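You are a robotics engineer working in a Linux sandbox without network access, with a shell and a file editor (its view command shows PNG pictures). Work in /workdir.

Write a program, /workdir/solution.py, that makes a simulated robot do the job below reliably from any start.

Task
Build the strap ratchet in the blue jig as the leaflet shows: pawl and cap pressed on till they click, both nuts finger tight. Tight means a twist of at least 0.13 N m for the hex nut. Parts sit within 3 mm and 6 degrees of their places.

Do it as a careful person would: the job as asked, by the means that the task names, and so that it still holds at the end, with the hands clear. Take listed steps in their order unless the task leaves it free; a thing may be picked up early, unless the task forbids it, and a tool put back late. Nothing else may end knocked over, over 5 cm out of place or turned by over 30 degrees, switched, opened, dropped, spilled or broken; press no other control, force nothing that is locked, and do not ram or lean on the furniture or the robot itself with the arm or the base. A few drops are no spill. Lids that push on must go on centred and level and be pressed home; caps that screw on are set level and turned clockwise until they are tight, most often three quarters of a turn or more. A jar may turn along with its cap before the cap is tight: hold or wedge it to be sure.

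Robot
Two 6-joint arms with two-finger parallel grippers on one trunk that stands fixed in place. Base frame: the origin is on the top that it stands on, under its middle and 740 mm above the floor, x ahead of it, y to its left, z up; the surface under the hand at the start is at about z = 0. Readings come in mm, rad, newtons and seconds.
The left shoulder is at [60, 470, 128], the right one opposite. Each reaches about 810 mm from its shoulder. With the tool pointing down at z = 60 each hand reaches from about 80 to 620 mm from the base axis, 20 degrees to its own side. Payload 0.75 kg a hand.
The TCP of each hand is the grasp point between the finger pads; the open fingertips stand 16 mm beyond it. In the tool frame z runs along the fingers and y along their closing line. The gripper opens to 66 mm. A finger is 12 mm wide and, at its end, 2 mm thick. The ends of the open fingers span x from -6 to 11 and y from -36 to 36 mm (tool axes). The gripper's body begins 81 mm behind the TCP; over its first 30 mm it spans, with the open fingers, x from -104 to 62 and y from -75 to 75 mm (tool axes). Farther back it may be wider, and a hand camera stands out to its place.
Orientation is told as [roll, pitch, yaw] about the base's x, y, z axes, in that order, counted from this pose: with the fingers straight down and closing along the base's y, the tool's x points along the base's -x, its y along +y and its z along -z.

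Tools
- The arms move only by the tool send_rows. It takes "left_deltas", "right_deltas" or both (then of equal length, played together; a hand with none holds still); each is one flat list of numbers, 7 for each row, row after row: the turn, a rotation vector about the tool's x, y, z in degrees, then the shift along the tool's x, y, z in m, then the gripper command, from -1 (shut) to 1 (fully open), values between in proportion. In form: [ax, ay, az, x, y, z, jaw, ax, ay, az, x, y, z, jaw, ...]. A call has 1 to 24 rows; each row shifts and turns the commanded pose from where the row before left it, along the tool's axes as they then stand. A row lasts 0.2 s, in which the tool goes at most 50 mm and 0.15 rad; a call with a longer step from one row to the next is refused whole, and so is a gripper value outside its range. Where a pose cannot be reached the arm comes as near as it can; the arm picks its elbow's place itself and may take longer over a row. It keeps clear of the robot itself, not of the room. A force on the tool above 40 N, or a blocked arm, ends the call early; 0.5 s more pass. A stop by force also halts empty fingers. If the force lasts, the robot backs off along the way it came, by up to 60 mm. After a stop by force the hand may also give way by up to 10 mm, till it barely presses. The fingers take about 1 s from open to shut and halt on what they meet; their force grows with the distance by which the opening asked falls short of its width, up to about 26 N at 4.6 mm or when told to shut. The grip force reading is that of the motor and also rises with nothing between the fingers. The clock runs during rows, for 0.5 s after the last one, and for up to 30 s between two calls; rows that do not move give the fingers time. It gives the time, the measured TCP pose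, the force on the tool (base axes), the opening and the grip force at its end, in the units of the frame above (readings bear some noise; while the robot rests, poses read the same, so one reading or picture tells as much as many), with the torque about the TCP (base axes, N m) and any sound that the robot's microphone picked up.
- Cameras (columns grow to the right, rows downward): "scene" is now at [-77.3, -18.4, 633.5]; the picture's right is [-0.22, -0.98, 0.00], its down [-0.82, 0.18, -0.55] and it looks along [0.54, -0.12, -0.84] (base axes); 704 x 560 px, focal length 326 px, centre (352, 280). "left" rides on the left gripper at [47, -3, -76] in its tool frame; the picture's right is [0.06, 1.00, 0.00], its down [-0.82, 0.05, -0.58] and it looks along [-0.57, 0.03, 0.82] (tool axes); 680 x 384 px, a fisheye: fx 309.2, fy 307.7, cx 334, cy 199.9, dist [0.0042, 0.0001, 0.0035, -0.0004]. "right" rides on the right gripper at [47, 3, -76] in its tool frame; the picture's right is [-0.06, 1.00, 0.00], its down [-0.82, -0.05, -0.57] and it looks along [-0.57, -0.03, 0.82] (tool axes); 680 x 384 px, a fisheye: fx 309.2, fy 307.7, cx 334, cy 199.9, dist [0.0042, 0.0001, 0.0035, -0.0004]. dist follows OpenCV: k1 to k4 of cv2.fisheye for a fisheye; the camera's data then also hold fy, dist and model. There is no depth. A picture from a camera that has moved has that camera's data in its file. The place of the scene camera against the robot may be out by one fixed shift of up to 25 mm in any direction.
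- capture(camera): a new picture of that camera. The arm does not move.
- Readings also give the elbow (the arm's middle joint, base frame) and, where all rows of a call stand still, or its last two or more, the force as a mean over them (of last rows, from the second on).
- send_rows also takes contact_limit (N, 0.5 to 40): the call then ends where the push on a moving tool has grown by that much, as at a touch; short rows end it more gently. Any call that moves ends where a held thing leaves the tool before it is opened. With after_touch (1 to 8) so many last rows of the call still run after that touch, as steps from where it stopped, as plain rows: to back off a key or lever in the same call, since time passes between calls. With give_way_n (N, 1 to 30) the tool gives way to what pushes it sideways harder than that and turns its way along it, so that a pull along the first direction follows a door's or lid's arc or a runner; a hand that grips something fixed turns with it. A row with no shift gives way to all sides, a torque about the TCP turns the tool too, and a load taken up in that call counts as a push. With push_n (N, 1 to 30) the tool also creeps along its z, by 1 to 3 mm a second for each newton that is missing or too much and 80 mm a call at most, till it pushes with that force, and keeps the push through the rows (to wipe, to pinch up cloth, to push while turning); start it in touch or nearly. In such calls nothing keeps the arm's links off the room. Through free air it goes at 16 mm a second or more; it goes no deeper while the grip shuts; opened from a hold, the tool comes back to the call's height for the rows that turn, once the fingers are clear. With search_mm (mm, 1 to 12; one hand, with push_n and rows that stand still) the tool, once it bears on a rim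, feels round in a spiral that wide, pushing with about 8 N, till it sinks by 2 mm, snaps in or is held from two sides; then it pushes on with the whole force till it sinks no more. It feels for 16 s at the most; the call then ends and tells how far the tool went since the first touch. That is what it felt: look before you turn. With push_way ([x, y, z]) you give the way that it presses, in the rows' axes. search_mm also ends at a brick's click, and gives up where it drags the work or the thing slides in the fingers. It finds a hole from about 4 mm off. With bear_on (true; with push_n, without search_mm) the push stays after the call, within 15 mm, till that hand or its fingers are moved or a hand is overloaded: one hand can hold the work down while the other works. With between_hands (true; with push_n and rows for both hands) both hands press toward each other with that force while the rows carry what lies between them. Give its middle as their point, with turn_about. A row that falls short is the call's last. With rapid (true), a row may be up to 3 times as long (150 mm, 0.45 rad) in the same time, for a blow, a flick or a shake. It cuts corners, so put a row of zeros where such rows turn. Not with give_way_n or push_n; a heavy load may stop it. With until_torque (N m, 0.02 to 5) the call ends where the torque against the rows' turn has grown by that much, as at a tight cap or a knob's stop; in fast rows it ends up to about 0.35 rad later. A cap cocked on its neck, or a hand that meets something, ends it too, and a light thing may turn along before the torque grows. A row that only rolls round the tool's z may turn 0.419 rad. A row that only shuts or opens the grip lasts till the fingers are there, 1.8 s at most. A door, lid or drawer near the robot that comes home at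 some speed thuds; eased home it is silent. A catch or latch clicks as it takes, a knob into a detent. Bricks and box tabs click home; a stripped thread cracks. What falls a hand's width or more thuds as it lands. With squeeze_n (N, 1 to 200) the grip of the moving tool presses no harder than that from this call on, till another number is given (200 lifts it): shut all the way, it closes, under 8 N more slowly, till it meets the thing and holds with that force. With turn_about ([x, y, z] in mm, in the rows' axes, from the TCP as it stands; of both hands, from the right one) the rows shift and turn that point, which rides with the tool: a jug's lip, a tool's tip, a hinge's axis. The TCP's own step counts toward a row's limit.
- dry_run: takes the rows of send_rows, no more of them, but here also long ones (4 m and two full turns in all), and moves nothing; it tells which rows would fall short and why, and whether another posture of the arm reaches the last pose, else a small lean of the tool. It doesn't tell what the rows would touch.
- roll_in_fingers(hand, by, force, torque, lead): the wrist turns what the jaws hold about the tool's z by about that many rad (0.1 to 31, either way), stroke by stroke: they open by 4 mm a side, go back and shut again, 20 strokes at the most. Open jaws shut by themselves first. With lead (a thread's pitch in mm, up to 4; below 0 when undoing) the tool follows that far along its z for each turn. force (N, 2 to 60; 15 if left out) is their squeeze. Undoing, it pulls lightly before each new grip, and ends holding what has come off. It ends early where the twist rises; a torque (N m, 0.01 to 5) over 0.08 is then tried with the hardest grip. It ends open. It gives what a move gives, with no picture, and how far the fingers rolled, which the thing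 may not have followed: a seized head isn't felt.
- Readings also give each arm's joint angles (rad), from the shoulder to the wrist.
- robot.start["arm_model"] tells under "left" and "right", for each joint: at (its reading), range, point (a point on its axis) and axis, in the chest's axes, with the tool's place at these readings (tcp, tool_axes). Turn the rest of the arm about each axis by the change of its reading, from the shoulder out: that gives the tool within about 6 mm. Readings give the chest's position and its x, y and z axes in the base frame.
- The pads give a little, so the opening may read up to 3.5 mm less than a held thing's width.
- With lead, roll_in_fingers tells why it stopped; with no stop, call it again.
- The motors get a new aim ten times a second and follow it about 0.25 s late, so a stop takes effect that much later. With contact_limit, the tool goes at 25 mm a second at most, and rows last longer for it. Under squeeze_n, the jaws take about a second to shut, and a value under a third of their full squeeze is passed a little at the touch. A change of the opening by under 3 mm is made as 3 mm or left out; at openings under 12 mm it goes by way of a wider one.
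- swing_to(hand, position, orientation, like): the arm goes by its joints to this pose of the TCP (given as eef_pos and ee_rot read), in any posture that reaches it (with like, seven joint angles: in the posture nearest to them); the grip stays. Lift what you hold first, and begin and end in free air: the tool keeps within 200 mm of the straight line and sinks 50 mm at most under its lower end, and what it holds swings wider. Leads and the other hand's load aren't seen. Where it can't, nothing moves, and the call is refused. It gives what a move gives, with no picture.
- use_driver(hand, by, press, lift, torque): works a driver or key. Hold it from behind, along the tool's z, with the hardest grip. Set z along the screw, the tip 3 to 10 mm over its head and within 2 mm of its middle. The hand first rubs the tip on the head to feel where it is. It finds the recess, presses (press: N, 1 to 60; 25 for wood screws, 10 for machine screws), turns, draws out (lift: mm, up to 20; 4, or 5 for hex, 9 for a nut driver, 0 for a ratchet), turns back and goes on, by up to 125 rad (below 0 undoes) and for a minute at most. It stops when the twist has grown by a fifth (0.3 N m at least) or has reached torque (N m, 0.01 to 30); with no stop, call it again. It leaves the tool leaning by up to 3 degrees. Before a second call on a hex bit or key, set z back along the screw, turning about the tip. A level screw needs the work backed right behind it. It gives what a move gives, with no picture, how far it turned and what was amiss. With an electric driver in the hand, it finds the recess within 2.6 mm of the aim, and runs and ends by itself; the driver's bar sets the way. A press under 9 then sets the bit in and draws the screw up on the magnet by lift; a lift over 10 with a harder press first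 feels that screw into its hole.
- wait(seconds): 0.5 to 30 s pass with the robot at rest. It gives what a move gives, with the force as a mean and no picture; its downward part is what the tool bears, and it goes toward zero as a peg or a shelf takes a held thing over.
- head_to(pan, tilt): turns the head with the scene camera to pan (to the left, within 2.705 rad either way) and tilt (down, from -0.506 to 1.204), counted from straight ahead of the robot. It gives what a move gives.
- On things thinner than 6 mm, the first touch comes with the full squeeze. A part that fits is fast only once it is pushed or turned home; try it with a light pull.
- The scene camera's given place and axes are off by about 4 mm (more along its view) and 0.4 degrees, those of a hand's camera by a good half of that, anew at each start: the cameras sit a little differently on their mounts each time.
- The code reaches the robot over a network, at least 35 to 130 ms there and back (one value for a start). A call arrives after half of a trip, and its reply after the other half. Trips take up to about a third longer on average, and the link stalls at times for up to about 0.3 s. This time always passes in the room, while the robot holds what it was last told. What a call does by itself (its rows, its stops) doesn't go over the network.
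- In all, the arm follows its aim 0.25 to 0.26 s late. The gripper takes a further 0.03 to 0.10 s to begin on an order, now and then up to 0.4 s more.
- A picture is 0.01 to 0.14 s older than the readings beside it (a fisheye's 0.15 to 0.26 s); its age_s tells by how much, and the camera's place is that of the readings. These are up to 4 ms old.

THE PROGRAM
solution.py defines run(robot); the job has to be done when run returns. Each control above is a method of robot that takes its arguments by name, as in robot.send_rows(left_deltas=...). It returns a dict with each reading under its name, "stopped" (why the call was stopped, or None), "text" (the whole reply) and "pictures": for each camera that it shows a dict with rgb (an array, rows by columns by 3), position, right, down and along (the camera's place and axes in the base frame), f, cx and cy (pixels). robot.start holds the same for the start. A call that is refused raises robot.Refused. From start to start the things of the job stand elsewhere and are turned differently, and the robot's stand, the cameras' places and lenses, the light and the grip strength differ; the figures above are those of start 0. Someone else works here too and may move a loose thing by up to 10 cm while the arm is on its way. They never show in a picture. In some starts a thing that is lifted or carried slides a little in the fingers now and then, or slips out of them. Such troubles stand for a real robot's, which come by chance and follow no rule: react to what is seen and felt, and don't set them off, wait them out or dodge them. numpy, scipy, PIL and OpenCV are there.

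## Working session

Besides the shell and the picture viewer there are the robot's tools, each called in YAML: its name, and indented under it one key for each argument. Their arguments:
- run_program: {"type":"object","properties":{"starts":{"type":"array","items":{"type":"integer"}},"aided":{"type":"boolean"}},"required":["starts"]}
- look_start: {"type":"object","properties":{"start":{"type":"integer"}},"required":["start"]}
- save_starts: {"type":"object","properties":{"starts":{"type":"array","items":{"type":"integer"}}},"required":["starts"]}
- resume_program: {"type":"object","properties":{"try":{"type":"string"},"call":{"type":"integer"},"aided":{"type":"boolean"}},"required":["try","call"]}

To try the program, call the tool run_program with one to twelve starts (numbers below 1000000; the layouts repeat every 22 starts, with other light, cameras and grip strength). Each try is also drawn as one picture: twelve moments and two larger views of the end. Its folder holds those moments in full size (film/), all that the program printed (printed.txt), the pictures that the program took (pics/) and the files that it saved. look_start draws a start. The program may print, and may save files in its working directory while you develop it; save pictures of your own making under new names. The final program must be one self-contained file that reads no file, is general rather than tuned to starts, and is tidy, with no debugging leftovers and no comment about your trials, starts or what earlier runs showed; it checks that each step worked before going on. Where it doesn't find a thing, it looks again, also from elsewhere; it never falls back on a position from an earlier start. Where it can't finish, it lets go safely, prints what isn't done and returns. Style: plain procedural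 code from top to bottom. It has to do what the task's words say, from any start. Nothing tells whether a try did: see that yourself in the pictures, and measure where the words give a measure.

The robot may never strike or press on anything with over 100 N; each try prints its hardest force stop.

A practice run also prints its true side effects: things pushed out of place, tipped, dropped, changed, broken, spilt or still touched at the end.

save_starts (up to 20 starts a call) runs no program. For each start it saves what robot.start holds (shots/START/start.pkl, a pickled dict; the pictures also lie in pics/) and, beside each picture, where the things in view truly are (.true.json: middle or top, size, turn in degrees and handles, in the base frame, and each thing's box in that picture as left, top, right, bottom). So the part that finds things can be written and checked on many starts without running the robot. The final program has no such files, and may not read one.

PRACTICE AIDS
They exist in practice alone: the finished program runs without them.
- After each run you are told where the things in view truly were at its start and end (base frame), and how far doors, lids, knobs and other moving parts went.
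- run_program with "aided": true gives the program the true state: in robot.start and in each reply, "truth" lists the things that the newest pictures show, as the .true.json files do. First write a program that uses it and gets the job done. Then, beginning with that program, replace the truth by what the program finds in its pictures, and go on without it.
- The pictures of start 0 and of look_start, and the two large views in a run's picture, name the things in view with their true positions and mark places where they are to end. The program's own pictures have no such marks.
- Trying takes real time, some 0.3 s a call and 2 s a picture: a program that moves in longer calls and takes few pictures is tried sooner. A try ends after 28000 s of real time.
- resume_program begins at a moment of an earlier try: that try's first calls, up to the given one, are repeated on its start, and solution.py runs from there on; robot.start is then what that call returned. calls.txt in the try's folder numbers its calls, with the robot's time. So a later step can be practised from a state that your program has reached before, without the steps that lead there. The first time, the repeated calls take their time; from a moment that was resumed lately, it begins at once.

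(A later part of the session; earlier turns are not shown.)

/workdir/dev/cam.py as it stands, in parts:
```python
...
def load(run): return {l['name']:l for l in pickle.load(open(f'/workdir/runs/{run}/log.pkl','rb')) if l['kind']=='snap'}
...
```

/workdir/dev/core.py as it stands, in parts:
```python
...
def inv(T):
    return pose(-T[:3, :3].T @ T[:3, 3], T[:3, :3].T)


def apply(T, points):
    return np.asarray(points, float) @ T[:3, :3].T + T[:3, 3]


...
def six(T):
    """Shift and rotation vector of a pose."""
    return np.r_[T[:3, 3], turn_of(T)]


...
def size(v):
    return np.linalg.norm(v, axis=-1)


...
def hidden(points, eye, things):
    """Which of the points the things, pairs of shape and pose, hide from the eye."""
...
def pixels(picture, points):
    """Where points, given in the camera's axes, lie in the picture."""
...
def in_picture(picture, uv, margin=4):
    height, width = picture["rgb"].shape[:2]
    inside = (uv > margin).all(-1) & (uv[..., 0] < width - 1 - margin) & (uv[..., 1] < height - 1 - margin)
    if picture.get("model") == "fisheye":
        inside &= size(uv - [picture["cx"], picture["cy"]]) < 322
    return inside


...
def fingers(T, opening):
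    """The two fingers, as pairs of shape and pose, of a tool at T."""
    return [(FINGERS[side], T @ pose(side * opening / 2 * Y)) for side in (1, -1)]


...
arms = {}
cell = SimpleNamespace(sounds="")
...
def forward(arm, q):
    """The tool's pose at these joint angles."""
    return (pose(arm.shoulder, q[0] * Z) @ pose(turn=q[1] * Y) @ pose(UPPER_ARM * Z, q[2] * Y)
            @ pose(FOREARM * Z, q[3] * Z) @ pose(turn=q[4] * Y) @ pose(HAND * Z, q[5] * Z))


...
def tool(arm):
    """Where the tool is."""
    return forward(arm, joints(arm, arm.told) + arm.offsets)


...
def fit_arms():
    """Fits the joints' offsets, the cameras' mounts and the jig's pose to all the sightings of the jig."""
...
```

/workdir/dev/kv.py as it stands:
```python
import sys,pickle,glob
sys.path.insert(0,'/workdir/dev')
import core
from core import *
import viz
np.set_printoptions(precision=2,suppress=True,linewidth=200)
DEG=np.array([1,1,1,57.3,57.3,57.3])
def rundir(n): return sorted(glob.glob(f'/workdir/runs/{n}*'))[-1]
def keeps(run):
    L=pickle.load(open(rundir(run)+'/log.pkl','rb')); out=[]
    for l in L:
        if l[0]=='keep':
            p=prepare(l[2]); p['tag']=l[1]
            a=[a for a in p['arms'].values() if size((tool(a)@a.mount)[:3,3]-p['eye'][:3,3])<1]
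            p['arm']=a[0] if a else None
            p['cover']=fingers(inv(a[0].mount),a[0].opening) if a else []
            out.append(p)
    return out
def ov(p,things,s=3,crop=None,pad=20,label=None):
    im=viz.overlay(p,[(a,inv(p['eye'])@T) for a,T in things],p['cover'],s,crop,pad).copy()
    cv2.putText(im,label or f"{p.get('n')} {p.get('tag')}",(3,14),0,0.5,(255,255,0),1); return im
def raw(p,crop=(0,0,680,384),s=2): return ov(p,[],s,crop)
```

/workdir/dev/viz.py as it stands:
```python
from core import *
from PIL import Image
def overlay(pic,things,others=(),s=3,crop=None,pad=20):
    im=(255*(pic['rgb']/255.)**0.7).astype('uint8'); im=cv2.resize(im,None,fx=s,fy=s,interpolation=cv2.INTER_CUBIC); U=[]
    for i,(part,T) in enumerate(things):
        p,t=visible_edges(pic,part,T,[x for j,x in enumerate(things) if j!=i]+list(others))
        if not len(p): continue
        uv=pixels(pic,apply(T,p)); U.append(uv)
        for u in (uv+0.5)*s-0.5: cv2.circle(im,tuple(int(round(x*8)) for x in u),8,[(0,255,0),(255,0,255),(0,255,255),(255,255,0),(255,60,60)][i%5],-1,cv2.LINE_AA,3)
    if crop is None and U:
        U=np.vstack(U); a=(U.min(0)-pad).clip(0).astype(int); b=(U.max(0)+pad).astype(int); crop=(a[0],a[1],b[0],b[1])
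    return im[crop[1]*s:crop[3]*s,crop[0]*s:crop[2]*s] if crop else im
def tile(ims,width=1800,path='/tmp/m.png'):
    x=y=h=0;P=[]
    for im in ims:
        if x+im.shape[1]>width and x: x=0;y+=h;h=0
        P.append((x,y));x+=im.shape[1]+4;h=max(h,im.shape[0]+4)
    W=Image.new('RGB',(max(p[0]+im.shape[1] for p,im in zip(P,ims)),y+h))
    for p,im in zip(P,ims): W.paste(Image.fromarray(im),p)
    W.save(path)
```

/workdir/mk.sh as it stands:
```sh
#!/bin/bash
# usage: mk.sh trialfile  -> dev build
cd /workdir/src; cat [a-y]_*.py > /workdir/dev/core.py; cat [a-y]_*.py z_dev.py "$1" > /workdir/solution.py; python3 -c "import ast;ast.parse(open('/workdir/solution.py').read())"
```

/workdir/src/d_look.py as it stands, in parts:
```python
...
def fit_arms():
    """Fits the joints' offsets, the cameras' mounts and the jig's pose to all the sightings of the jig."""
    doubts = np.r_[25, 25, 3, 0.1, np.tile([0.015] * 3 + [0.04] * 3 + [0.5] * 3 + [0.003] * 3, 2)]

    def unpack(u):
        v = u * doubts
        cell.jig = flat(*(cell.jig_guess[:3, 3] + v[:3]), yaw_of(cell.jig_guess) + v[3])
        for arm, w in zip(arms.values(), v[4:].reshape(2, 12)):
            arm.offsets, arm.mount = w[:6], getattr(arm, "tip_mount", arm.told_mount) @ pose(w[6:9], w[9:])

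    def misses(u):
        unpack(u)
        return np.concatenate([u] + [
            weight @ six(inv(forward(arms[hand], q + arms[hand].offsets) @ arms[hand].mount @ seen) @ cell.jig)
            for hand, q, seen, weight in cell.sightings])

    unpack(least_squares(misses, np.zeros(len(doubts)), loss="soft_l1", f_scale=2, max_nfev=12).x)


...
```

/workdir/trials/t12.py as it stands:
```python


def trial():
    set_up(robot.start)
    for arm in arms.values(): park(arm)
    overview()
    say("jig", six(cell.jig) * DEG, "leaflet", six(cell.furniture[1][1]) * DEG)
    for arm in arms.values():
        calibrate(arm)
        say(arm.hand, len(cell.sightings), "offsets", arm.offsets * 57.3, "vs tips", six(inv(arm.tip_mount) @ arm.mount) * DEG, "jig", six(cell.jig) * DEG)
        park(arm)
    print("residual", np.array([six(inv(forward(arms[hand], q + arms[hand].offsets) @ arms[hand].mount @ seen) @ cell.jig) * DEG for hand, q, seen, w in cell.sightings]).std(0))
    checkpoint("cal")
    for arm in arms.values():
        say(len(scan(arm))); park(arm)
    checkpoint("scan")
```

run_program:
  starts: [0,1,4,8,10,15]

```text
start 0: the program ran to its end; ended at 152 s after 78 calls; force stops 0; side effects: none; picture: runs/036_start0/film.png
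truly, at the start (base frame, mm): slotted spool middle [380.0, -170.0, 49.0], turned -60.0 degrees; lower handle arm middle [314.0, 179.0, 67.0], turned -99.0 degrees; toothed wheel middle [273.0, -335.0, 23.0], turned -77.0 degrees; lower frame plate middle [239.0, 185.0, 59.0], turned -99.0 degrees; spacer sleeve middle [12.0, -147.0, 27.0], turned -35.0 degrees; handle grip middle [441.0, -263.0, 14.0], turned 101.0 degrees; upper frame plate middle [165.0, 196.0, 28.0], turned -99.0 degrees; toothed wheel middle [296.0, -432.0, 23.0], turned -77.0 degrees; upper handle arm middle [92.0, 213.0, 23.0], turned -99.0 degrees; locking pawl middle [130.0, -181.0, 7.0], turned 145.0 degrees; spool cap middle [291.0, -500.0, 16.0], turned 32.0 degrees; hex nut middle [343.0, -43.0, 6.0], turned 50.0 degrees; hex nut middle [340.0, -87.0, 6.0], turned -139.0 degrees; plate rest middle [205.0, 193.0, 11.0], turned -99.0 degrees; leaflet middle [519.0, -18.0, 133.0], turned -88.0 degrees; ratchet parts board middle [287.0, -393.0, 14.0], turned -77.0 degrees
truly, at the end (base frame, mm): slotted spool middle [380.0, -170.0, 49.0], turned -60.0 degrees; lower handle arm middle [314.0, 179.0, 67.0], turned -99.0 degrees; toothed wheel middle [273.0, -335.0, 23.0], turned -77.0 degrees; lower frame plate middle [239.0, 185.0, 59.0], turned -99.0 degrees; spacer sleeve middle [12.0, -147.0, 27.0], turned -35.0 degrees; handle grip middle [441.0, -263.0, 14.0], turned 101.0 degrees; upper frame plate middle [165.0, 196.0, 28.0], turned -99.0 degrees; toothed wheel middle [296.0, -432.0, 23.0], turned -77.0 degrees; upper handle arm middle [92.0, 213.0, 23.0], turned -99.0 degrees; locking pawl middle [130.0, -181.0, 7.0], turned 145.0 degrees; spool cap middle [291.0, -500.0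, 16.0], turned 32.0 degrees; hex nut middle [343.0, -43.0, 6.0], turned 50.0 degrees; hex nut middle [340.0, -87.0, 6.0], turned -139.0 degrees; ratchet parts board middle [287.0, -393.0, 14.0], turned -77.0 degrees
 ]
residual [0.18 0.29 0.29 0.12 0.08 0.07]
[32 79s] checkpoint cal
[54 113s] 11
[77 150s] 11
[78 152s] checkpoint scan
[78 152s] end wall 135 cpu 12

start 1: the program ran to its end; ended at 151 s after 78 calls; force stops 0; side effects: none; picture: runs/036_start1/film.png
truly, at the start (base frame, mm): slotted spool middle [71.0, -81.0, 49.0], turned -75.0 degrees; lower handle arm middle [430.0, 396.0, 67.0], turned -84.0 degrees; toothed wheel middle [306.0, -171.0, 23.0], turned -86.0 degrees; lower frame plate middle [356.0, 383.0, 59.0], turned -84.0 degrees; spacer sleeve middle [454.0, -74.0, 27.0], turned -115.0 degrees; handle grip middle [403.0, -188.0, 44.0], turned 158.0 degrees; upper frame plate middle [281.0, 375.0, 28.0], turned -84.0 degrees; toothed wheel middle [314.0, -271.0, 23.0], turned -86.0 degrees; upper handle arm middle [206.0, 372.0, 23.0], turned -84.0 degrees; locking pawl middle [189.0, -58.0, 7.0], turned 169.0 degrees; spool cap middle [477.0, -151.0, 7.0], turned -82.0 degrees; hex nut middle [196.0, 20.0, 6.0], turned -33.0 degrees; hex nut middle [174.0, 109.0, 6.0], turned -67.0 degrees; plate rest middle [321.0, 382.0, 11.0], turned -84.0 degrees; ratchet parts board middle [311.0, -231.0, 14.0], turned -86.0 degrees
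truly, at the end (base frame, mm): slotted spool middle [71.0, -81.0, 49.0], turned -75.0 degrees; lower handle arm middle [430.0, 396.0, 67.0], turned -84.0 degrees; toothed wheel middle [306.0, -171.0, 23.0], turned -86.0 degrees; lower frame plate middle [356.0, 383.0, 59.0], turned -84.0 degrees; spacer sleeve middle [454.0, -74.0, 27.0], turned -115.0 degrees; handle grip middle [403.0, -188.0, 44.0], turned 158.0 degrees; upper frame plate middle [281.0, 375.0, 28.0], turned -84.0 degrees; toothed wheel middle [314.0, -271.0, 23.0], turned -86.0 degrees; upper handle arm middle [206.0, 372.0, 23.0], turned -84.0 degrees; locking pawl middle [189.0, -58.0, 7.0], turned 169.0 degrees; spool cap middle [477.0, -151.0, 7.0], turned -82.0 degrees; hex nut middle [196.0, 20.0, 6.0], turned -33.0 degrees; hex nut middle [174.0, 109.0, 6.0], turned -67.0 degrees; plate rest middle [321.0, 382.0, 11.0], turned -84.0 degrees; ratchet parts board middle [311.0, -231.0, 14.0], turned -86.0 degrees
6]
residual [0.26 0.14 0.29 0.13 0.11 0.06]
[32 77s] checkpoint cal
[54 111s] 11
[77 148s] 11
[78 151s] checkpoint scan
[78 151s] end wall 136 cpu 12

start 4: the program ran to its end; ended at 149 s after 76 calls; force stops 0; side effects: none; picture: runs/036_start4/film.png
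truly, at the start (base frame, mm): slotted spool middle [197.0, -390.0, 49.0], turned -5.0 degrees; lower handle arm middle [422.0, 349.0, 67.0], turned -70.0 degrees; toothed wheel middle [363.0, -265.0, 23.0], turned -87.0 degrees; lower frame plate middle [353.0, 319.0, 59.0], turned -70.0 degrees; spacer sleeve middle [274.0, -396.0, 36.0], turned 8.0 degrees; handle grip middle [167.0, -294.0, 35.0], turned 88.0 degrees; upper frame plate middle [282.0, 294.0, 28.0], turned -70.0 degrees; toothed wheel middle [368.0, -364.0, 23.0], turned -87.0 degrees; upper handle arm middle [210.0, 273.0, 23.0], turned -70.0 degrees; locking pawl middle [201.0, -129.0, 7.0], turned 24.0 degrees; spool cap middle [492.0, -112.0, 7.0], turned 101.0 degrees; hex nut middle [338.0, -499.0, 6.0], turned -34.0 degrees; hex nut middle [225.0, -11.0, 6.0], turned -80.0 degrees; plate rest middle [319.0, 310.0, 11.0], turned -70.0 degrees; ratchet parts board middle [366.0, -324.0, 14.0], turned -87.0 degrees; leaflet middle [642.0, 75.0, 133.0], turned -86.0 degrees
truly, at the end (base frame, mm): slotted spool middle [197.0, -390.0, 49.0], turned -5.0 degrees; lower handle arm middle [422.0, 349.0, 67.0], turned -70.0 degrees; toothed wheel middle [363.0, -265.0, 23.0], turned -87.0 degrees; lower frame plate middle [353.0, 319.0, 59.0], turned -70.0 degrees; spacer sleeve middle [274.0, -396.0, 36.0], turned 8.0 degrees; handle grip middle [167.0, -294.0, 35.0], turned 88.0 degrees; upper frame plate middle [282.0, 294.0, 28.0], turned -70.0 degrees; toothed wheel middle [368.0, -364.0, 23.0], turned -87.0 degrees; upper handle arm middle [210.0, 273.0, 23.0], turned -70.0 degrees; locking pawl middle [201.0, -129.0, 7.0], turned 24.0 degrees; spool cap middle [492.0, -112.0, 7.0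], turned 101.0 degrees; hex nut middle [338.0, -499.0, 6.0], turned -34.0 degrees; hex nut middle [225.0, -11.0, 6.0], turned -80.0 degrees; ratchet parts board middle [366.0, -324.0, 14.0], turned -87.0 degrees; plate rest middle [319.0, 310.0, 11.0], turned -70.0 degrees
6]
residual [0.39 0.45 0.19 0.23 0.27 0.07]
[30 77s] checkpoint cal
[52 110s] 11
[75 146s] 11
[76 149s] checkpoint scan
[76 149s] end wall 130 cpu 12

start 8: the program ran to its end; ended at 154 s after 78 calls; force stops 0; side effects: none; picture: runs/036_start8/film.png
truly, at the start (base frame, mm): slotted spool middle [249.0, -157.0, 49.0], turned -173.0 degrees; lower handle arm middle [400.0, 207.0, 67.0], turned -94.0 degrees; toothed wheel middle [374.0, -372.0, 23.0], turned -79.0 degrees; lower frame plate middle [325.0, 207.0, 59.0], turned -94.0 degrees; spacer sleeve middle [220.0, -86.0, 27.0], turned -81.0 degrees; handle grip middle [445.0, -569.0, 14.0], turned 14.0 degrees; upper frame plate middle [250.0, 213.0, 28.0], turned -94.0 degrees; toothed wheel middle [393.0, -470.0, 23.0], turned -79.0 degrees; upper handle arm middle [176.0, 224.0, 23.0], turned -94.0 degrees; locking pawl middle [42.0, -273.0, 7.0], turned -12.0 degrees; spool cap middle [458.0, -145.0, 7.0], turned 40.0 degrees; hex nut middle [472.0, -73.0, 6.0], turned -64.0 degrees; hex nut middle [247.0, -341.0, 11.0], turned -133.0 degrees; ratchet parts board middle [385.0, -431.0, 14.0], turned -79.0 degrees; plate rest middle [290.0, 213.0, 11.0], turned -94.0 degrees; leaflet middle [632.0, -63.0, 133.0], turned -87.0 degrees
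truly, at the end (base frame, mm): slotted spool middle [249.0, -157.0, 49.0], turned -173.0 degrees; lower handle arm middle [400.0, 207.0, 67.0], turned -94.0 degrees; toothed wheel middle [374.0, -372.0, 23.0], turned -79.0 degrees; lower frame plate middle [325.0, 207.0, 59.0], turned -94.0 degrees; spacer sleeve middle [220.0, -86.0, 27.0], turned -81.0 degrees; handle grip middle [445.0, -569.0, 14.0], turned 14.0 degrees; upper frame plate middle [250.0, 213.0, 28.0], turned -94.0 degrees; toothed wheel middle [393.0, -470.0, 23.0], turned -79.0 degrees; upper handle arm middle [176.0, 224.0, 23.0], turned -94.0 degrees; locking pawl middle [42.0, -273.0, 7.0], turned -12.0 degrees; spool cap middle [458.0, -145.0, 7.0], turned 40.0 degrees; hex nut middle [472.0, -73.0, 6.0], turned -64.0 degrees; hex nut middle [247.0, -341.0, 11.0], turned -133.0 degrees; ratchet parts board middle [385.0, -431.0, 14.0], turned -79.0 degrees
9]
residual [0.42 0.28 0.3  0.13 0.17 0.07]
[32 80s] checkpoint cal
[54 114s] 11
[77 151s] 11
[78 154s] checkpoint scan
[78 154s] end wall 132 cpu 12

start 10: the program ran to its end; ended at 147 s after 78 calls; force stops 0; side effects: none; picture: runs/036_start10/film.png
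truly, at the start (base frame, mm): slotted spool middle [149.0, -45.0, 49.0], turned 53.0 degrees; lower handle arm middle [361.0, 281.0, 67.0], turned -76.0 degrees; toothed wheel middle [300.0, -290.0, 23.0], turned -90.0 degrees; lower frame plate middle [289.0, 258.0, 59.0], turned -76.0 degrees; spacer sleeve middle [122.0, -348.0, 27.0], turned 5.0 degrees; handle grip middle [367.0, -191.0, 14.0], turned 2.0 degrees; upper frame plate middle [217.0, 240.0, 28.0], turned -76.0 degrees; toothed wheel middle [300.0, -390.0, 23.0], turned -90.0 degrees; upper handle arm middle [142.0, 228.0, 23.0], turned -76.0 degrees; locking pawl middle [346.0, -517.0, 7.0], turned -118.0 degrees; spool cap middle [545.0, -395.0, 7.0], turned -24.0 degrees; hex nut middle [430.0, -81.0, 6.0], turned 160.0 degrees; hex nut middle [135.0, -136.0, 6.0], turned 29.0 degrees; ratchet parts board middle [300.0, -350.0, 14.0], turned -90.0 degrees; plate rest middle [255.0, 252.0, 11.0], turned -76.0 degrees; leaflet middle [591.0, -139.0, 133.0], turned -96.0 degrees
truly, at the end (base frame, mm): slotted spool middle [149.0, -45.0, 49.0], turned 53.0 degrees; lower handle arm middle [361.0, 281.0, 67.0], turned -76.0 degrees; toothed wheel middle [300.0, -290.0, 23.0], turned -90.0 degrees; lower frame plate middle [289.0, 258.0, 59.0], turned -76.0 degrees; spacer sleeve middle [122.0, -348.0, 27.0], turned 5.0 degrees; handle grip middle [367.0, -191.0, 14.0], turned 2.0 degrees; upper frame plate middle [217.0, 240.0, 28.0], turned -76.0 degrees; toothed wheel middle [300.0, -390.0, 23.0], turned -90.0 degrees; upper handle arm middle [142.0, 228.0, 23.0], turned -76.0 degrees; locking pawl middle [346.0, -517.0, 7.0], turned -118.0 degrees; spool cap middle [545.0, -395.0, 7.0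], turned -24.0 degrees; hex nut middle [430.0, -81.0, 6.0], turned 160.0 degrees; hex nut middle [135.0, -136.0, 6.0], turned 29.0 degrees; ratchet parts board middle [300.0, -350.0, 14.0], turned -90.0 degrees; plate rest middle [255.0, 252.0, 11.0], turned -76.0 degrees
9]
residual [0.16 0.15 0.24 0.12 0.08 0.06]
[32 77s] checkpoint cal
[54 109s] 11
[77 144s] 11
[78 147s] checkpoint scan
[78 147s] end wall 133 cpu 12

start 15: the program ran to its end; ended at 149 s after 78 calls; force stops 0; side effects: none; picture: runs/036_start15/film.png
truly, at the start (base frame, mm): slotted spool middle [60.0, -293.0, 49.0], turned -33.0 degrees; lower handle arm middle [366.0, 273.0, 67.0], turned -89.0 degrees; toothed wheel middle [292.0, -335.0, 23.0], turned -80.0 degrees; lower frame plate middle [292.0, 266.0, 59.0], turned -89.0 degrees; spacer sleeve middle [396.0, -33.0, 27.0], turned -131.0 degrees; handle grip middle [93.0, -137.0, 35.0], turned -28.0 degrees; upper frame plate middle [217.0, 265.0, 28.0], turned -89.0 degrees; toothed wheel middle [310.0, -433.0, 23.0], turned -80.0 degrees; upper handle arm middle [141.0, 269.0, 23.0], turned -89.0 degrees; locking pawl middle [413.0, -254.0, 5.0], turned -13.0 degrees; spool cap middle [131.0, -18.0, 7.0], turned 161.0 degrees; hex nut middle [271.0, -239.0, 6.0], turned 129.0 degrees; hex nut middle [22.0, -174.0, 6.0], turned -160.0 degrees; leaflet middle [569.0, 45.0, 133.0], turned -89.0 degrees; plate rest middle [256.0, 269.0, 11.0], turned -89.0 degrees; ratchet parts board middle [302.0, -394.0, 14.0], turned -80.0 degrees
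truly, at the end (base frame, mm): slotted spool middle [60.0, -293.0, 49.0], turned -33.0 degrees; lower handle arm middle [366.0, 273.0, 67.0], turned -89.0 degrees; toothed wheel middle [292.0, -335.0, 23.0], turned -80.0 degrees; lower frame plate middle [292.0, 266.0, 59.0], turned -89.0 degrees; spacer sleeve middle [396.0, -33.0, 27.0], turned -131.0 degrees; handle grip middle [93.0, -137.0, 35.0], turned -28.0 degrees; upper frame plate middle [217.0, 265.0, 28.0], turned -89.0 degrees; toothed wheel middle [310.0, -433.0, 23.0], turned -80.0 degrees; upper handle arm middle [141.0, 269.0, 23.0], turned -89.0 degrees; locking pawl middle [413.0, -254.0, 5.0], turned -13.0 degrees; spool cap middle [131.0, -18.0, 7.0], turned 161.0 degrees; hex nut middle [271.0, -239.0, 6.0], turned 129.0 degrees; hex nut middle [22.0, -174.0, 6.0], turned -160.0 degrees; ratchet parts board middle [302.0, -394.0, 14.0], turned -80.0 degrees; plate rest middle [256.0, 269.0, 11.0], turned -89.0 degrees
7]
residual [0.16 0.19 0.43 0.14 0.11 0.07]
[32 79s] checkpoint cal
[54 111s] 11
[77 146s] 11
[78 149s] checkpoint scan
[78 149s] end wall 132 cpu 12
```

```bash
cd /workdir; ls -l --time-style=full-iso runs/036*/log.pkl runs/036*/solution.py 2>/dev/null | cut -c30-120; ls -l --time-style=full-iso solution.py | cut -c30-100; for s in 0 4; do sed -E 's/ +/ /g' runs/036_start$s/log.txt | cut -c1-220 | head -24; done; cat > dev/r13.py <<'EOF'
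import sys
sys.path.insert(0,'/workdir/dev')
from kv import *
K=[p for p in keeps(sys.argv[1]) if p['tag']=='scan']
viz.tile([cv2.resize(raw(p,s=1),None,fx=.75,fy=.75,interpolation=cv2.INTER_AREA) for p in K[int(sys.argv[2]):int(sys.argv[3])]],2100)
EOF
python3 dev/r13.py 036_start0 6 22
```

```text
0247 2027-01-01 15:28:22.780365768 +0000 runs/036_start0/log.pkl
2722 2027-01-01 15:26:06.872598276 +0000 runs/036_start0/solution.py
9380 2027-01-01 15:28:25.064365852 +0000 runs/036_start1/log.pkl
2722 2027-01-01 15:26:08.081662844 +0000 runs/036_start1/solution.py
0478 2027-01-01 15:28:31.816366099 +0000 runs/036_start10/log.pkl
2722 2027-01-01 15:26:17.553447179 +0000 runs/036_start10/solution.py
0795 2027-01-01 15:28:20.004365667 +0000 runs/036_start15/log.pkl
2722 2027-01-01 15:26:06.496586088 +0000 runs/036_start15/solution.py
6426 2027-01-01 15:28:28.340365972 +0000 runs/036_start4/log.pkl
2722 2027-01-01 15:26:17.409069108 +0000 runs/036_start4/solution.py
0457 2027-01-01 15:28:20.880365699 +0000 runs/036_start8/log.pkl
2722 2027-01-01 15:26:07.755385683 +0000 runs/036_start8/solution.py
2 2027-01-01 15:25:46.816360068 +0000 solution.py
[4 10s] jig [242. -86. 0. 0. 0. -90.01] leaflet [522. -4. 0. 0. 0. -87.01]
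[7 18s] sight left [0.83 0.83 0.83 0.51 0.52 0.56]
[9 24s] sight left [0.86 0.86 0.86]
[11 28s] sight left [0.87]
[13 32s] sight left [0.87]
[15 36s] sight left [0.86]
[17 39s] sight left [0.9]
[17 39s] left 6 offsets [ 0.08 0.46 -0.22 -1.22 2.27 3.67] vs tips [ 0.05 0. 0.18 -0.13 0.06 0.05] jig [ 241.17 -102.81 0.59 -0. -0. -90.48]
[21 52s] sight right [0.77 0.77 0.77]
[23 56s] sight right [0.82 0.82 0.82]
[25 61s] sight right [0.91]
[27 65s] sight right [0.86]
[29 69s] sight right [0.84]
[31 73s] sight right [0.81]
[31 73s] right 12 offsets [ 1.57 0.29 0.23 -3.85 -0.11 -0.45] vs tips [ 0.1 -0.23 0.11 -0.23 -0.06 -0.06] jig [ 247.08 -101.49 1.33 0. 0. -89.7 ]
residual [0.18 0.29 0.29 0.12 0.08 0.07]
[32 79s] checkpoint cal
[54 113s] 11
[77 150s] 11
[78 152s] checkpoint scan
[78 152s] end wall 135 cpu 12
[4 10s] jig [365. -12. 0. 0. 0. -90.01] leaflet [666. 62. 0. 0. 0. -87.01]
[6 17s] sight left [0.84 0.84 0.84 0.52 0.5 0.53]
[8 23s] sight left [0.82 0.82 0.82]
[10 27s] sight left [0.83]
[12 31s] sight left [0.84]
[14 34s] sight left [0.85]
[16 38s] sight left [0.84]
[16 38s] left 6 offsets [ 0.02 0.05 -0.2 -2.34 -2.9 -0.25] vs tips [ 0.01 -0.01 0.01 -0. -0. -0. ] jig [357.76 -1.26 0.37 -0. -0. -90.85]
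[19 50s] sight right [0.86 0.86 0.86]
[21 54s] sight right [0.89 0.89 0.89]
[23 59s] sight right [0.9]
[25 63s] sight right [0.87]
[27 67s] sight right [0.89]
[29 70s] sight right [0.83]
[29 70s] right 12 offsets [ 0.22 0.2 0.14 -3.6 0.44 -2.09] vs tips [ 0.01 0.01 0.03 -0.02 0. -0.01] jig [354.9 -8.64 0.84 -0. -0. -92.16]
residual [0.39 0.45 0.19 0.23 0.27 0.07]
[30 77s] checkpoint cal
[52 110s] 11
[75 146s] 11
[76 149s] checkpoint scan
[76 149s] end wall 130 cpu 12
```

View /tmp/m.png

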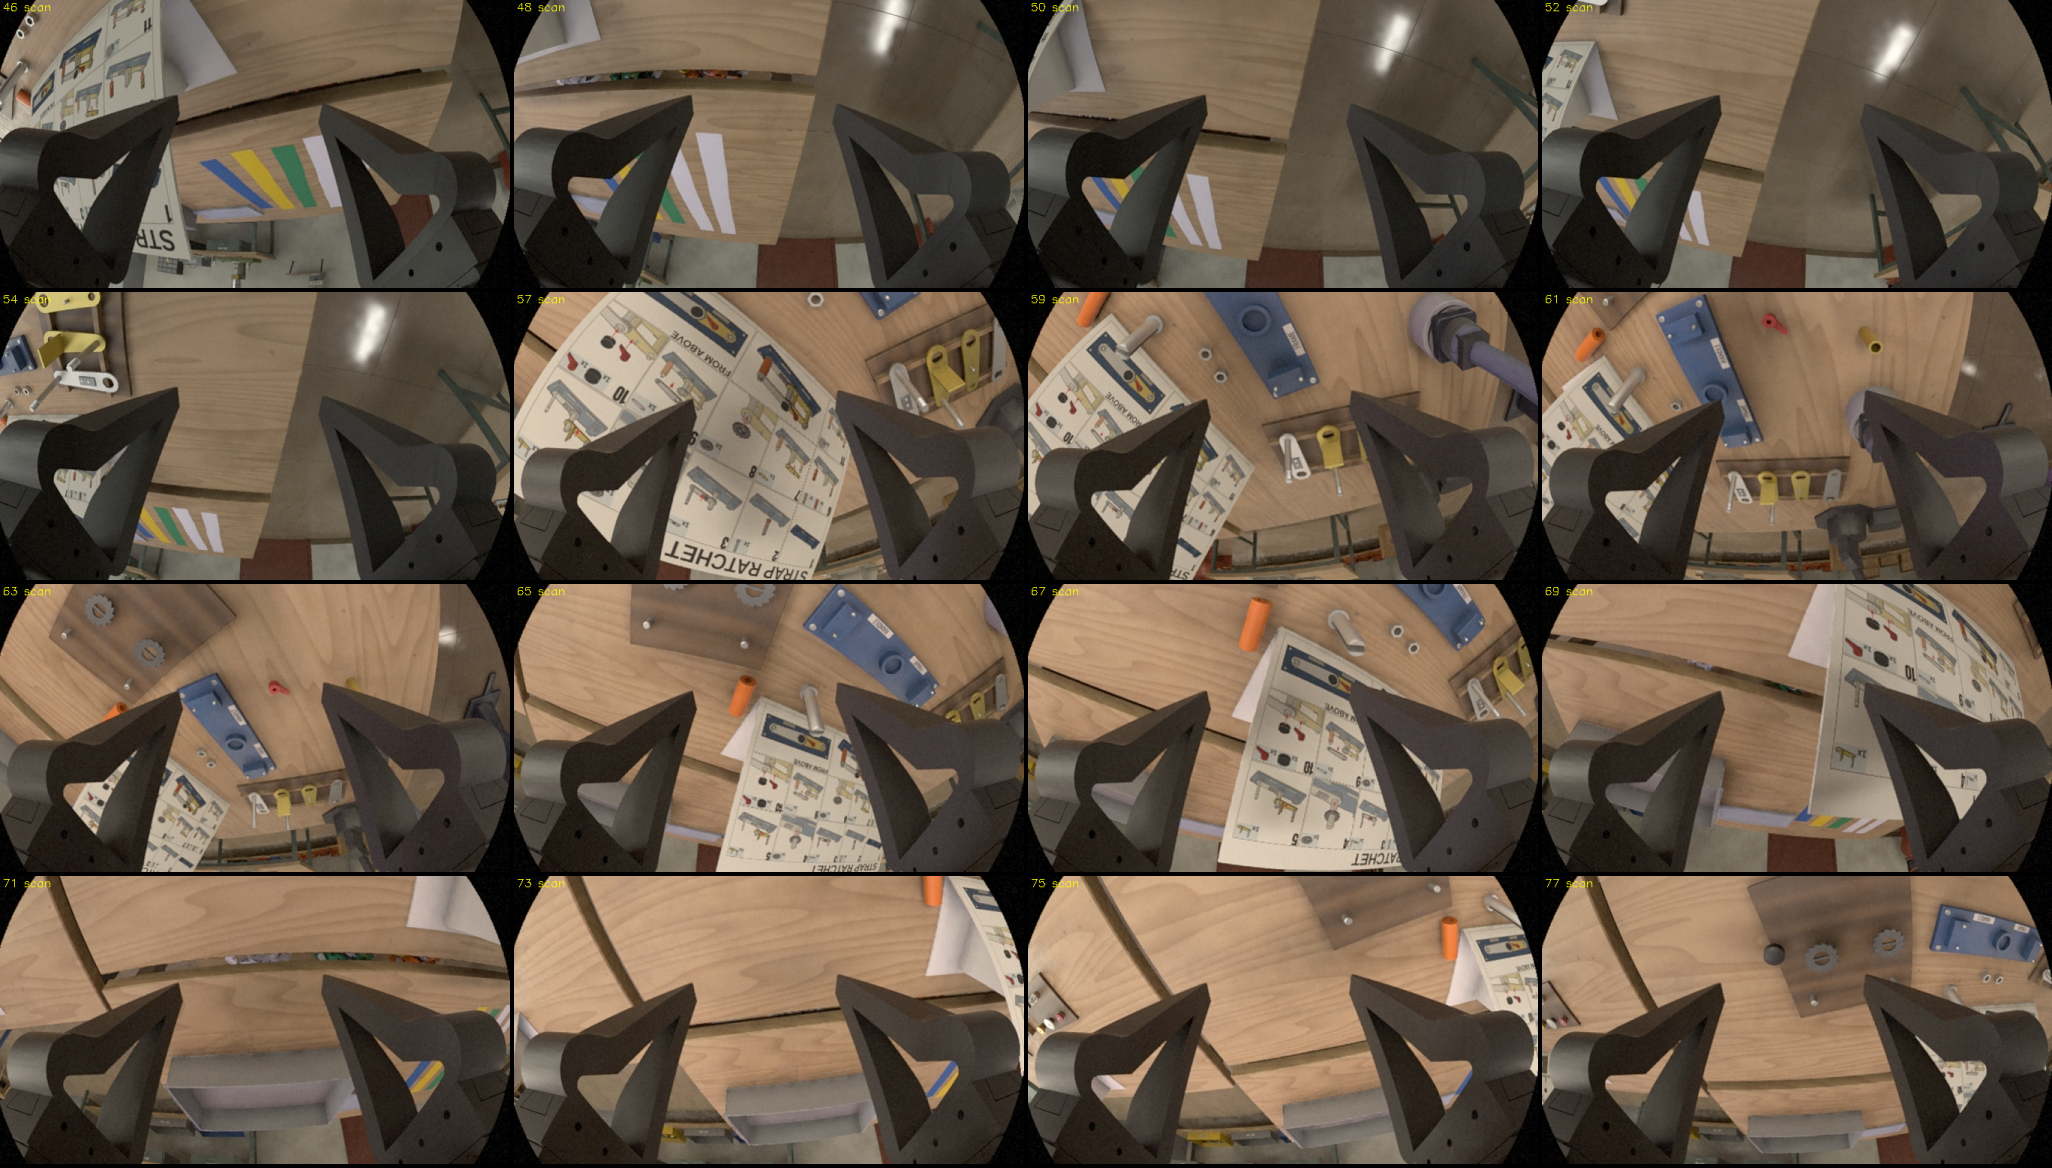

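```bash
cd /workdir && cat > dev/r14.py <<'EOF'
import sys,time
sys.path.insert(0,'/workdir/dev')
from kv import *
import scipy.optimize as so
for s in (0,1,4,8,10,15):
    d=pickle.load(open(f'/workdir/runs/036_start{s}/ck_cal.pkl','rb')); arms.update(d['arms']); cell.__dict__.update(d['cell'].__dict__)
    for opts in (dict(max_nfev=12),dict(max_nfev=200),dict(max_nfev=12,loss='linear')):
        def ls(f,x,**k):
            k.update(opts); r=so.least_squares(f,x,**k); ls.r=r; return r
        core.least_squares=ls; t=time.time(); fit_arms()
        res=np.array([six(inv(forward(arms[hand], q + arms[hand].offsets) @ arms[hand].mount @ seen) @ cell.jig) * DEG for hand, q, seen, w in cell.sightings])
        print(s,ls.r.nfev,'%.1f %.1fs'%(ls.r.cost,time.time()-t),(six(cell.jig)*DEG)[[0,1,2,5]],res.std(0),arms['right'].offsets*57.3)
EOF
python3 dev/r14.py | sed -E 's/ +/ /g'
```

```text
0 12 14.6 0.5s [ 247.08 -101.49 1.33 -89.7 ] [0.18 0.29 0.29 0.12 0.08 0.07] [ 1.57 0.29 0.23 -3.85 -0.11 -0.45]
0 13 14.6 0.5s [ 247.08 -101.49 1.33 -89.7 ] [0.18 0.29 0.29 0.12 0.08 0.07] [ 1.57 0.29 0.23 -3.85 -0.11 -0.45]
0 8 15.6 0.3s [ 247.21 -101.52 1.34 -89.7 ] [0.18 0.29 0.29 0.12 0.08 0.06] [ 1.55 0.29 0.23 -3.85 -0.11 -0.47]
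1 12 14.1 0.5s [299.92 98.7 1.97 -90.76] [0.26 0.14 0.29 0.13 0.11 0.06] [-0.31 -0.15 0.1 -0.42 0.97 3.55]
1 13 14.1 0.5s [299.92 98.7 1.97 -90.76] [0.26 0.14 0.29 0.13 0.11 0.06] [-0.31 -0.15 0.1 -0.42 0.97 3.55]
1 6 15.3 0.2s [300.11 98.77 1.96 -90.74] [0.27 0.14 0.29 0.13 0.1 0.06] [-0.32 -0.13 0.08 -0.43 0.96 3.51]
4 12 26.7 0.4s [354.9 -8.64 0.84 -92.16] [0.39 0.45 0.19 0.23 0.27 0.07] [ 0.22 0.2 0.14 -3.6 0.44 -2.09]
4 18 10.0 0.7s [356.2 -7.97 1.94 -91.15] [0.14 0.19 0.2 0.11 0.09 0.07] [ 0.16 0.09 0.15 -3.65 0.39 -3.21]
4 6 10.7 0.3s [356.2 -7.98 1.94 -91.15] [0.14 0.19 0.2 0.11 0.09 0.07] [ 0.16 0.09 0.15 -3.66 0.39 -3.2 ]
8 12 14.3 0.4s [ 348.34 -103.13 1.03 -90.89] [0.42 0.28 0.3 0.13 0.17 0.07] [-0.79 -0.3 0.4 0.49 1.26 -2.09]
8 17 9.5 0.6s [ 347.95 -102.79 2.45 -90.72] [0.2 0.16 0.3 0.1 0.11 0.06] [-0.74 -0.43 0.34 0.47 1.43 -2.23]
8 7 9.8 0.2s [ 347.96 -102.8 2.45 -90.71] [0.2 0.16 0.3 0.1 0.11 0.06] [-0.74 -0.43 0.34 0.47 1.42 -2.24]
10 12 8.9 0.5s [298.34 -49.71 3.41 -89.99] [0.16 0.15 0.24 0.12 0.08 0.06] [-0.18 -0.35 0.06 0.93 0.38 -0.89]
10 13 8.9 0.5s [298.34 -49.71 3.41 -89.99] [0.16 0.15 0.24 0.12 0.08 0.06] [-0.18 -0.35 0.06 0.93 0.38 -0.89]
10 6 9.3 0.3s [298.38 -49.72 3.37 -90. ] [0.16 0.15 0.24 0.12 0.08 0.06] [-0.18 -0.35 0.06 0.93 0.37 -0.88]
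15 12 11.4 0.5s [298.84 -51.1 1.31 -90.47] [0.16 0.19 0.43 0.14 0.11 0.07] [ 0.55 0.11 -0.35 -1.73 0.77 0.09]
15 16 11.4 0.6s [298.86 -51.07 1.28 -90.46] [0.15 0.19 0.43 0.13 0.11 0.07] [ 0.56 0.11 -0.35 -1.73 0.77 0.08]
15 6 11.9 0.2s [298.79 -51.08 1.31 -90.45] [0.15 0.18 0.43 0.13 0.11 0.07] [ 0.56 0.1 -0.33 -1.73 0.77 0.08]
```

```bash
cd /workdir && sed -i 's/, loss="soft_l1", f_scale=2, max_nfev=12)/, loss="soft_l1", f_scale=2, ftol=1e-4)/' src/d_look.py && ./mk.sh /workdir/trials/t12.py && cat >> dev/kv.py <<'EOF'
import json
FULL = {"spool": "slotted spool", "wheel": "toothed wheel", "grip": "handle grip", "sleeve": "spacer sleeve", "cap": "spool cap", "pawl": "locking pawl", "nut": "hex nut","board":"ratchet parts board","rest":"plate rest"}
def truth(s,name): return [t for t in json.load(open(f'/workdir/shots/{s%22}/pics/000_scene.true.json'))['things'] if t['name']==FULL.get(name,name)]
def survey(run):
    """scan pictures with the converged calibration"""
    d=pickle.load(open(rundir(run)+'/ck_cal.pkl','rb')); K=[p for p in keeps(run) if p['tag'] in('scan','sight','scene')]
    arms.update(d['arms']); cell.__dict__.update(d['cell'].__dict__); fit_arms(); out=[]
    for p in K:
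        if p['tag']=='scene': cell.scene=p; continue
        if p['arm'] is None: continue
        a=arms[p['arm'].hand]; a.told=p['arm'].told; p['eye']=tool(a)@a.mount; p['cover']=fingers(inv(a.mount),66); p['hand']=a.hand; out.append(p)
    return out
def around(p,P,r=40,s=4):
    u=pixels(p,apply(inv(p['eye']),P)).astype(int); return raw(p,(max(u[0]-r,0),max(u[1]-r,0),u[0]+r,u[1]+r),s)
def sees(p,P):
    c=apply(inv(p['eye']),np.array([P],float)); return in_picture(p,pixels(p,c),15)[0] and not hidden(c,np.zeros(3),p['cover'])[0]
EOF
cat > dev/r15.py <<'EOF'
import sys
sys.path.insert(0,'/workdir/dev')
from kv import *
ims=[]
for s,name,k in ((15,'pawl',0),(8,'nut',1),(0,'cap',0),(10,'grip',0),(8,'pawl',0)):
    K=survey(f'036_start{s}'); t=truth(s,name)[k]; print(t)
    V=sorted([p for p in K if sees(p,t['centre'])],key=lambda p:size(p['eye'][:3,3]-t['centre']))
    print(len(V),[int(size(p['eye'][:3,3]-t['centre'])) for p in V])
    ims+=[around(p,t['centre'],36,4) for p in V[:3]]
viz.tile(ims,1800)
EOF
python3 dev/r15.py | cut -c1-300
```

```text
{'name': 'locking pawl', 'centre': [413.0, -254.0, 5.0], 'size': [40.0, 22.0, 13.0], 'yaw': -13.0, 'tilt': 90, 'foot_top_z': [-15.0, 25.0], 'box': [418, 207, 424, 219]}
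18 [275, 322, 324, 369, 376, 377, 379, 386, 389, 401, 432, 437, 445, 462, 575, 624, 694, 806]
{'name': 'hex nut', 'centre': [247.0, -341.0, 11.0], 'size': [19.0, 22.0, 12.0], 'yaw': -133.0, 'tilt': 41, 'foot_top_z': [-3.0, 25.0], 'box': [469, 245, 478, 253]}
12 [347, 347, 356, 358, 375, 429, 432, 434, 603, 708, 714, 829]
{'name': 'spool cap', 'centre': [291.0, -500.0, 16.0], 'size': [31.0, 31.0, 13.0], 'yaw': 32.0, 'tilt': 0, 'foot_top_z': [9.0, 22.0], 'box': [505, 255, 521, 269]}
7 [336, 466, 552, 588, 737, 859, 981]
{'name': 'handle grip', 'centre': [367.0, -191.0, 14.0], 'size': [28.0, 28.0, 70.0], 'yaw': 2.0, 'tilt': 90, 'foot_top_z': [-6.0, 33.0], 'box': [399, 278, 430, 291]}
19 [235, 270, 311, 311, 325, 328, 335, 336, 337, 351, 366, 376, 387, 414, 475, 506, 578, 625, 732]
{'name': 'locking pawl', 'centre': [42.0, -273.0, 7.0], 'size': [40.0, 22.0, 13.0], 'yaw': -12.0, 'tilt': 0, 'foot_top_z': [0.0, 13.0], 'box': [463, 320, 473, 337]}
4 [333, 450, 632, 751]
```

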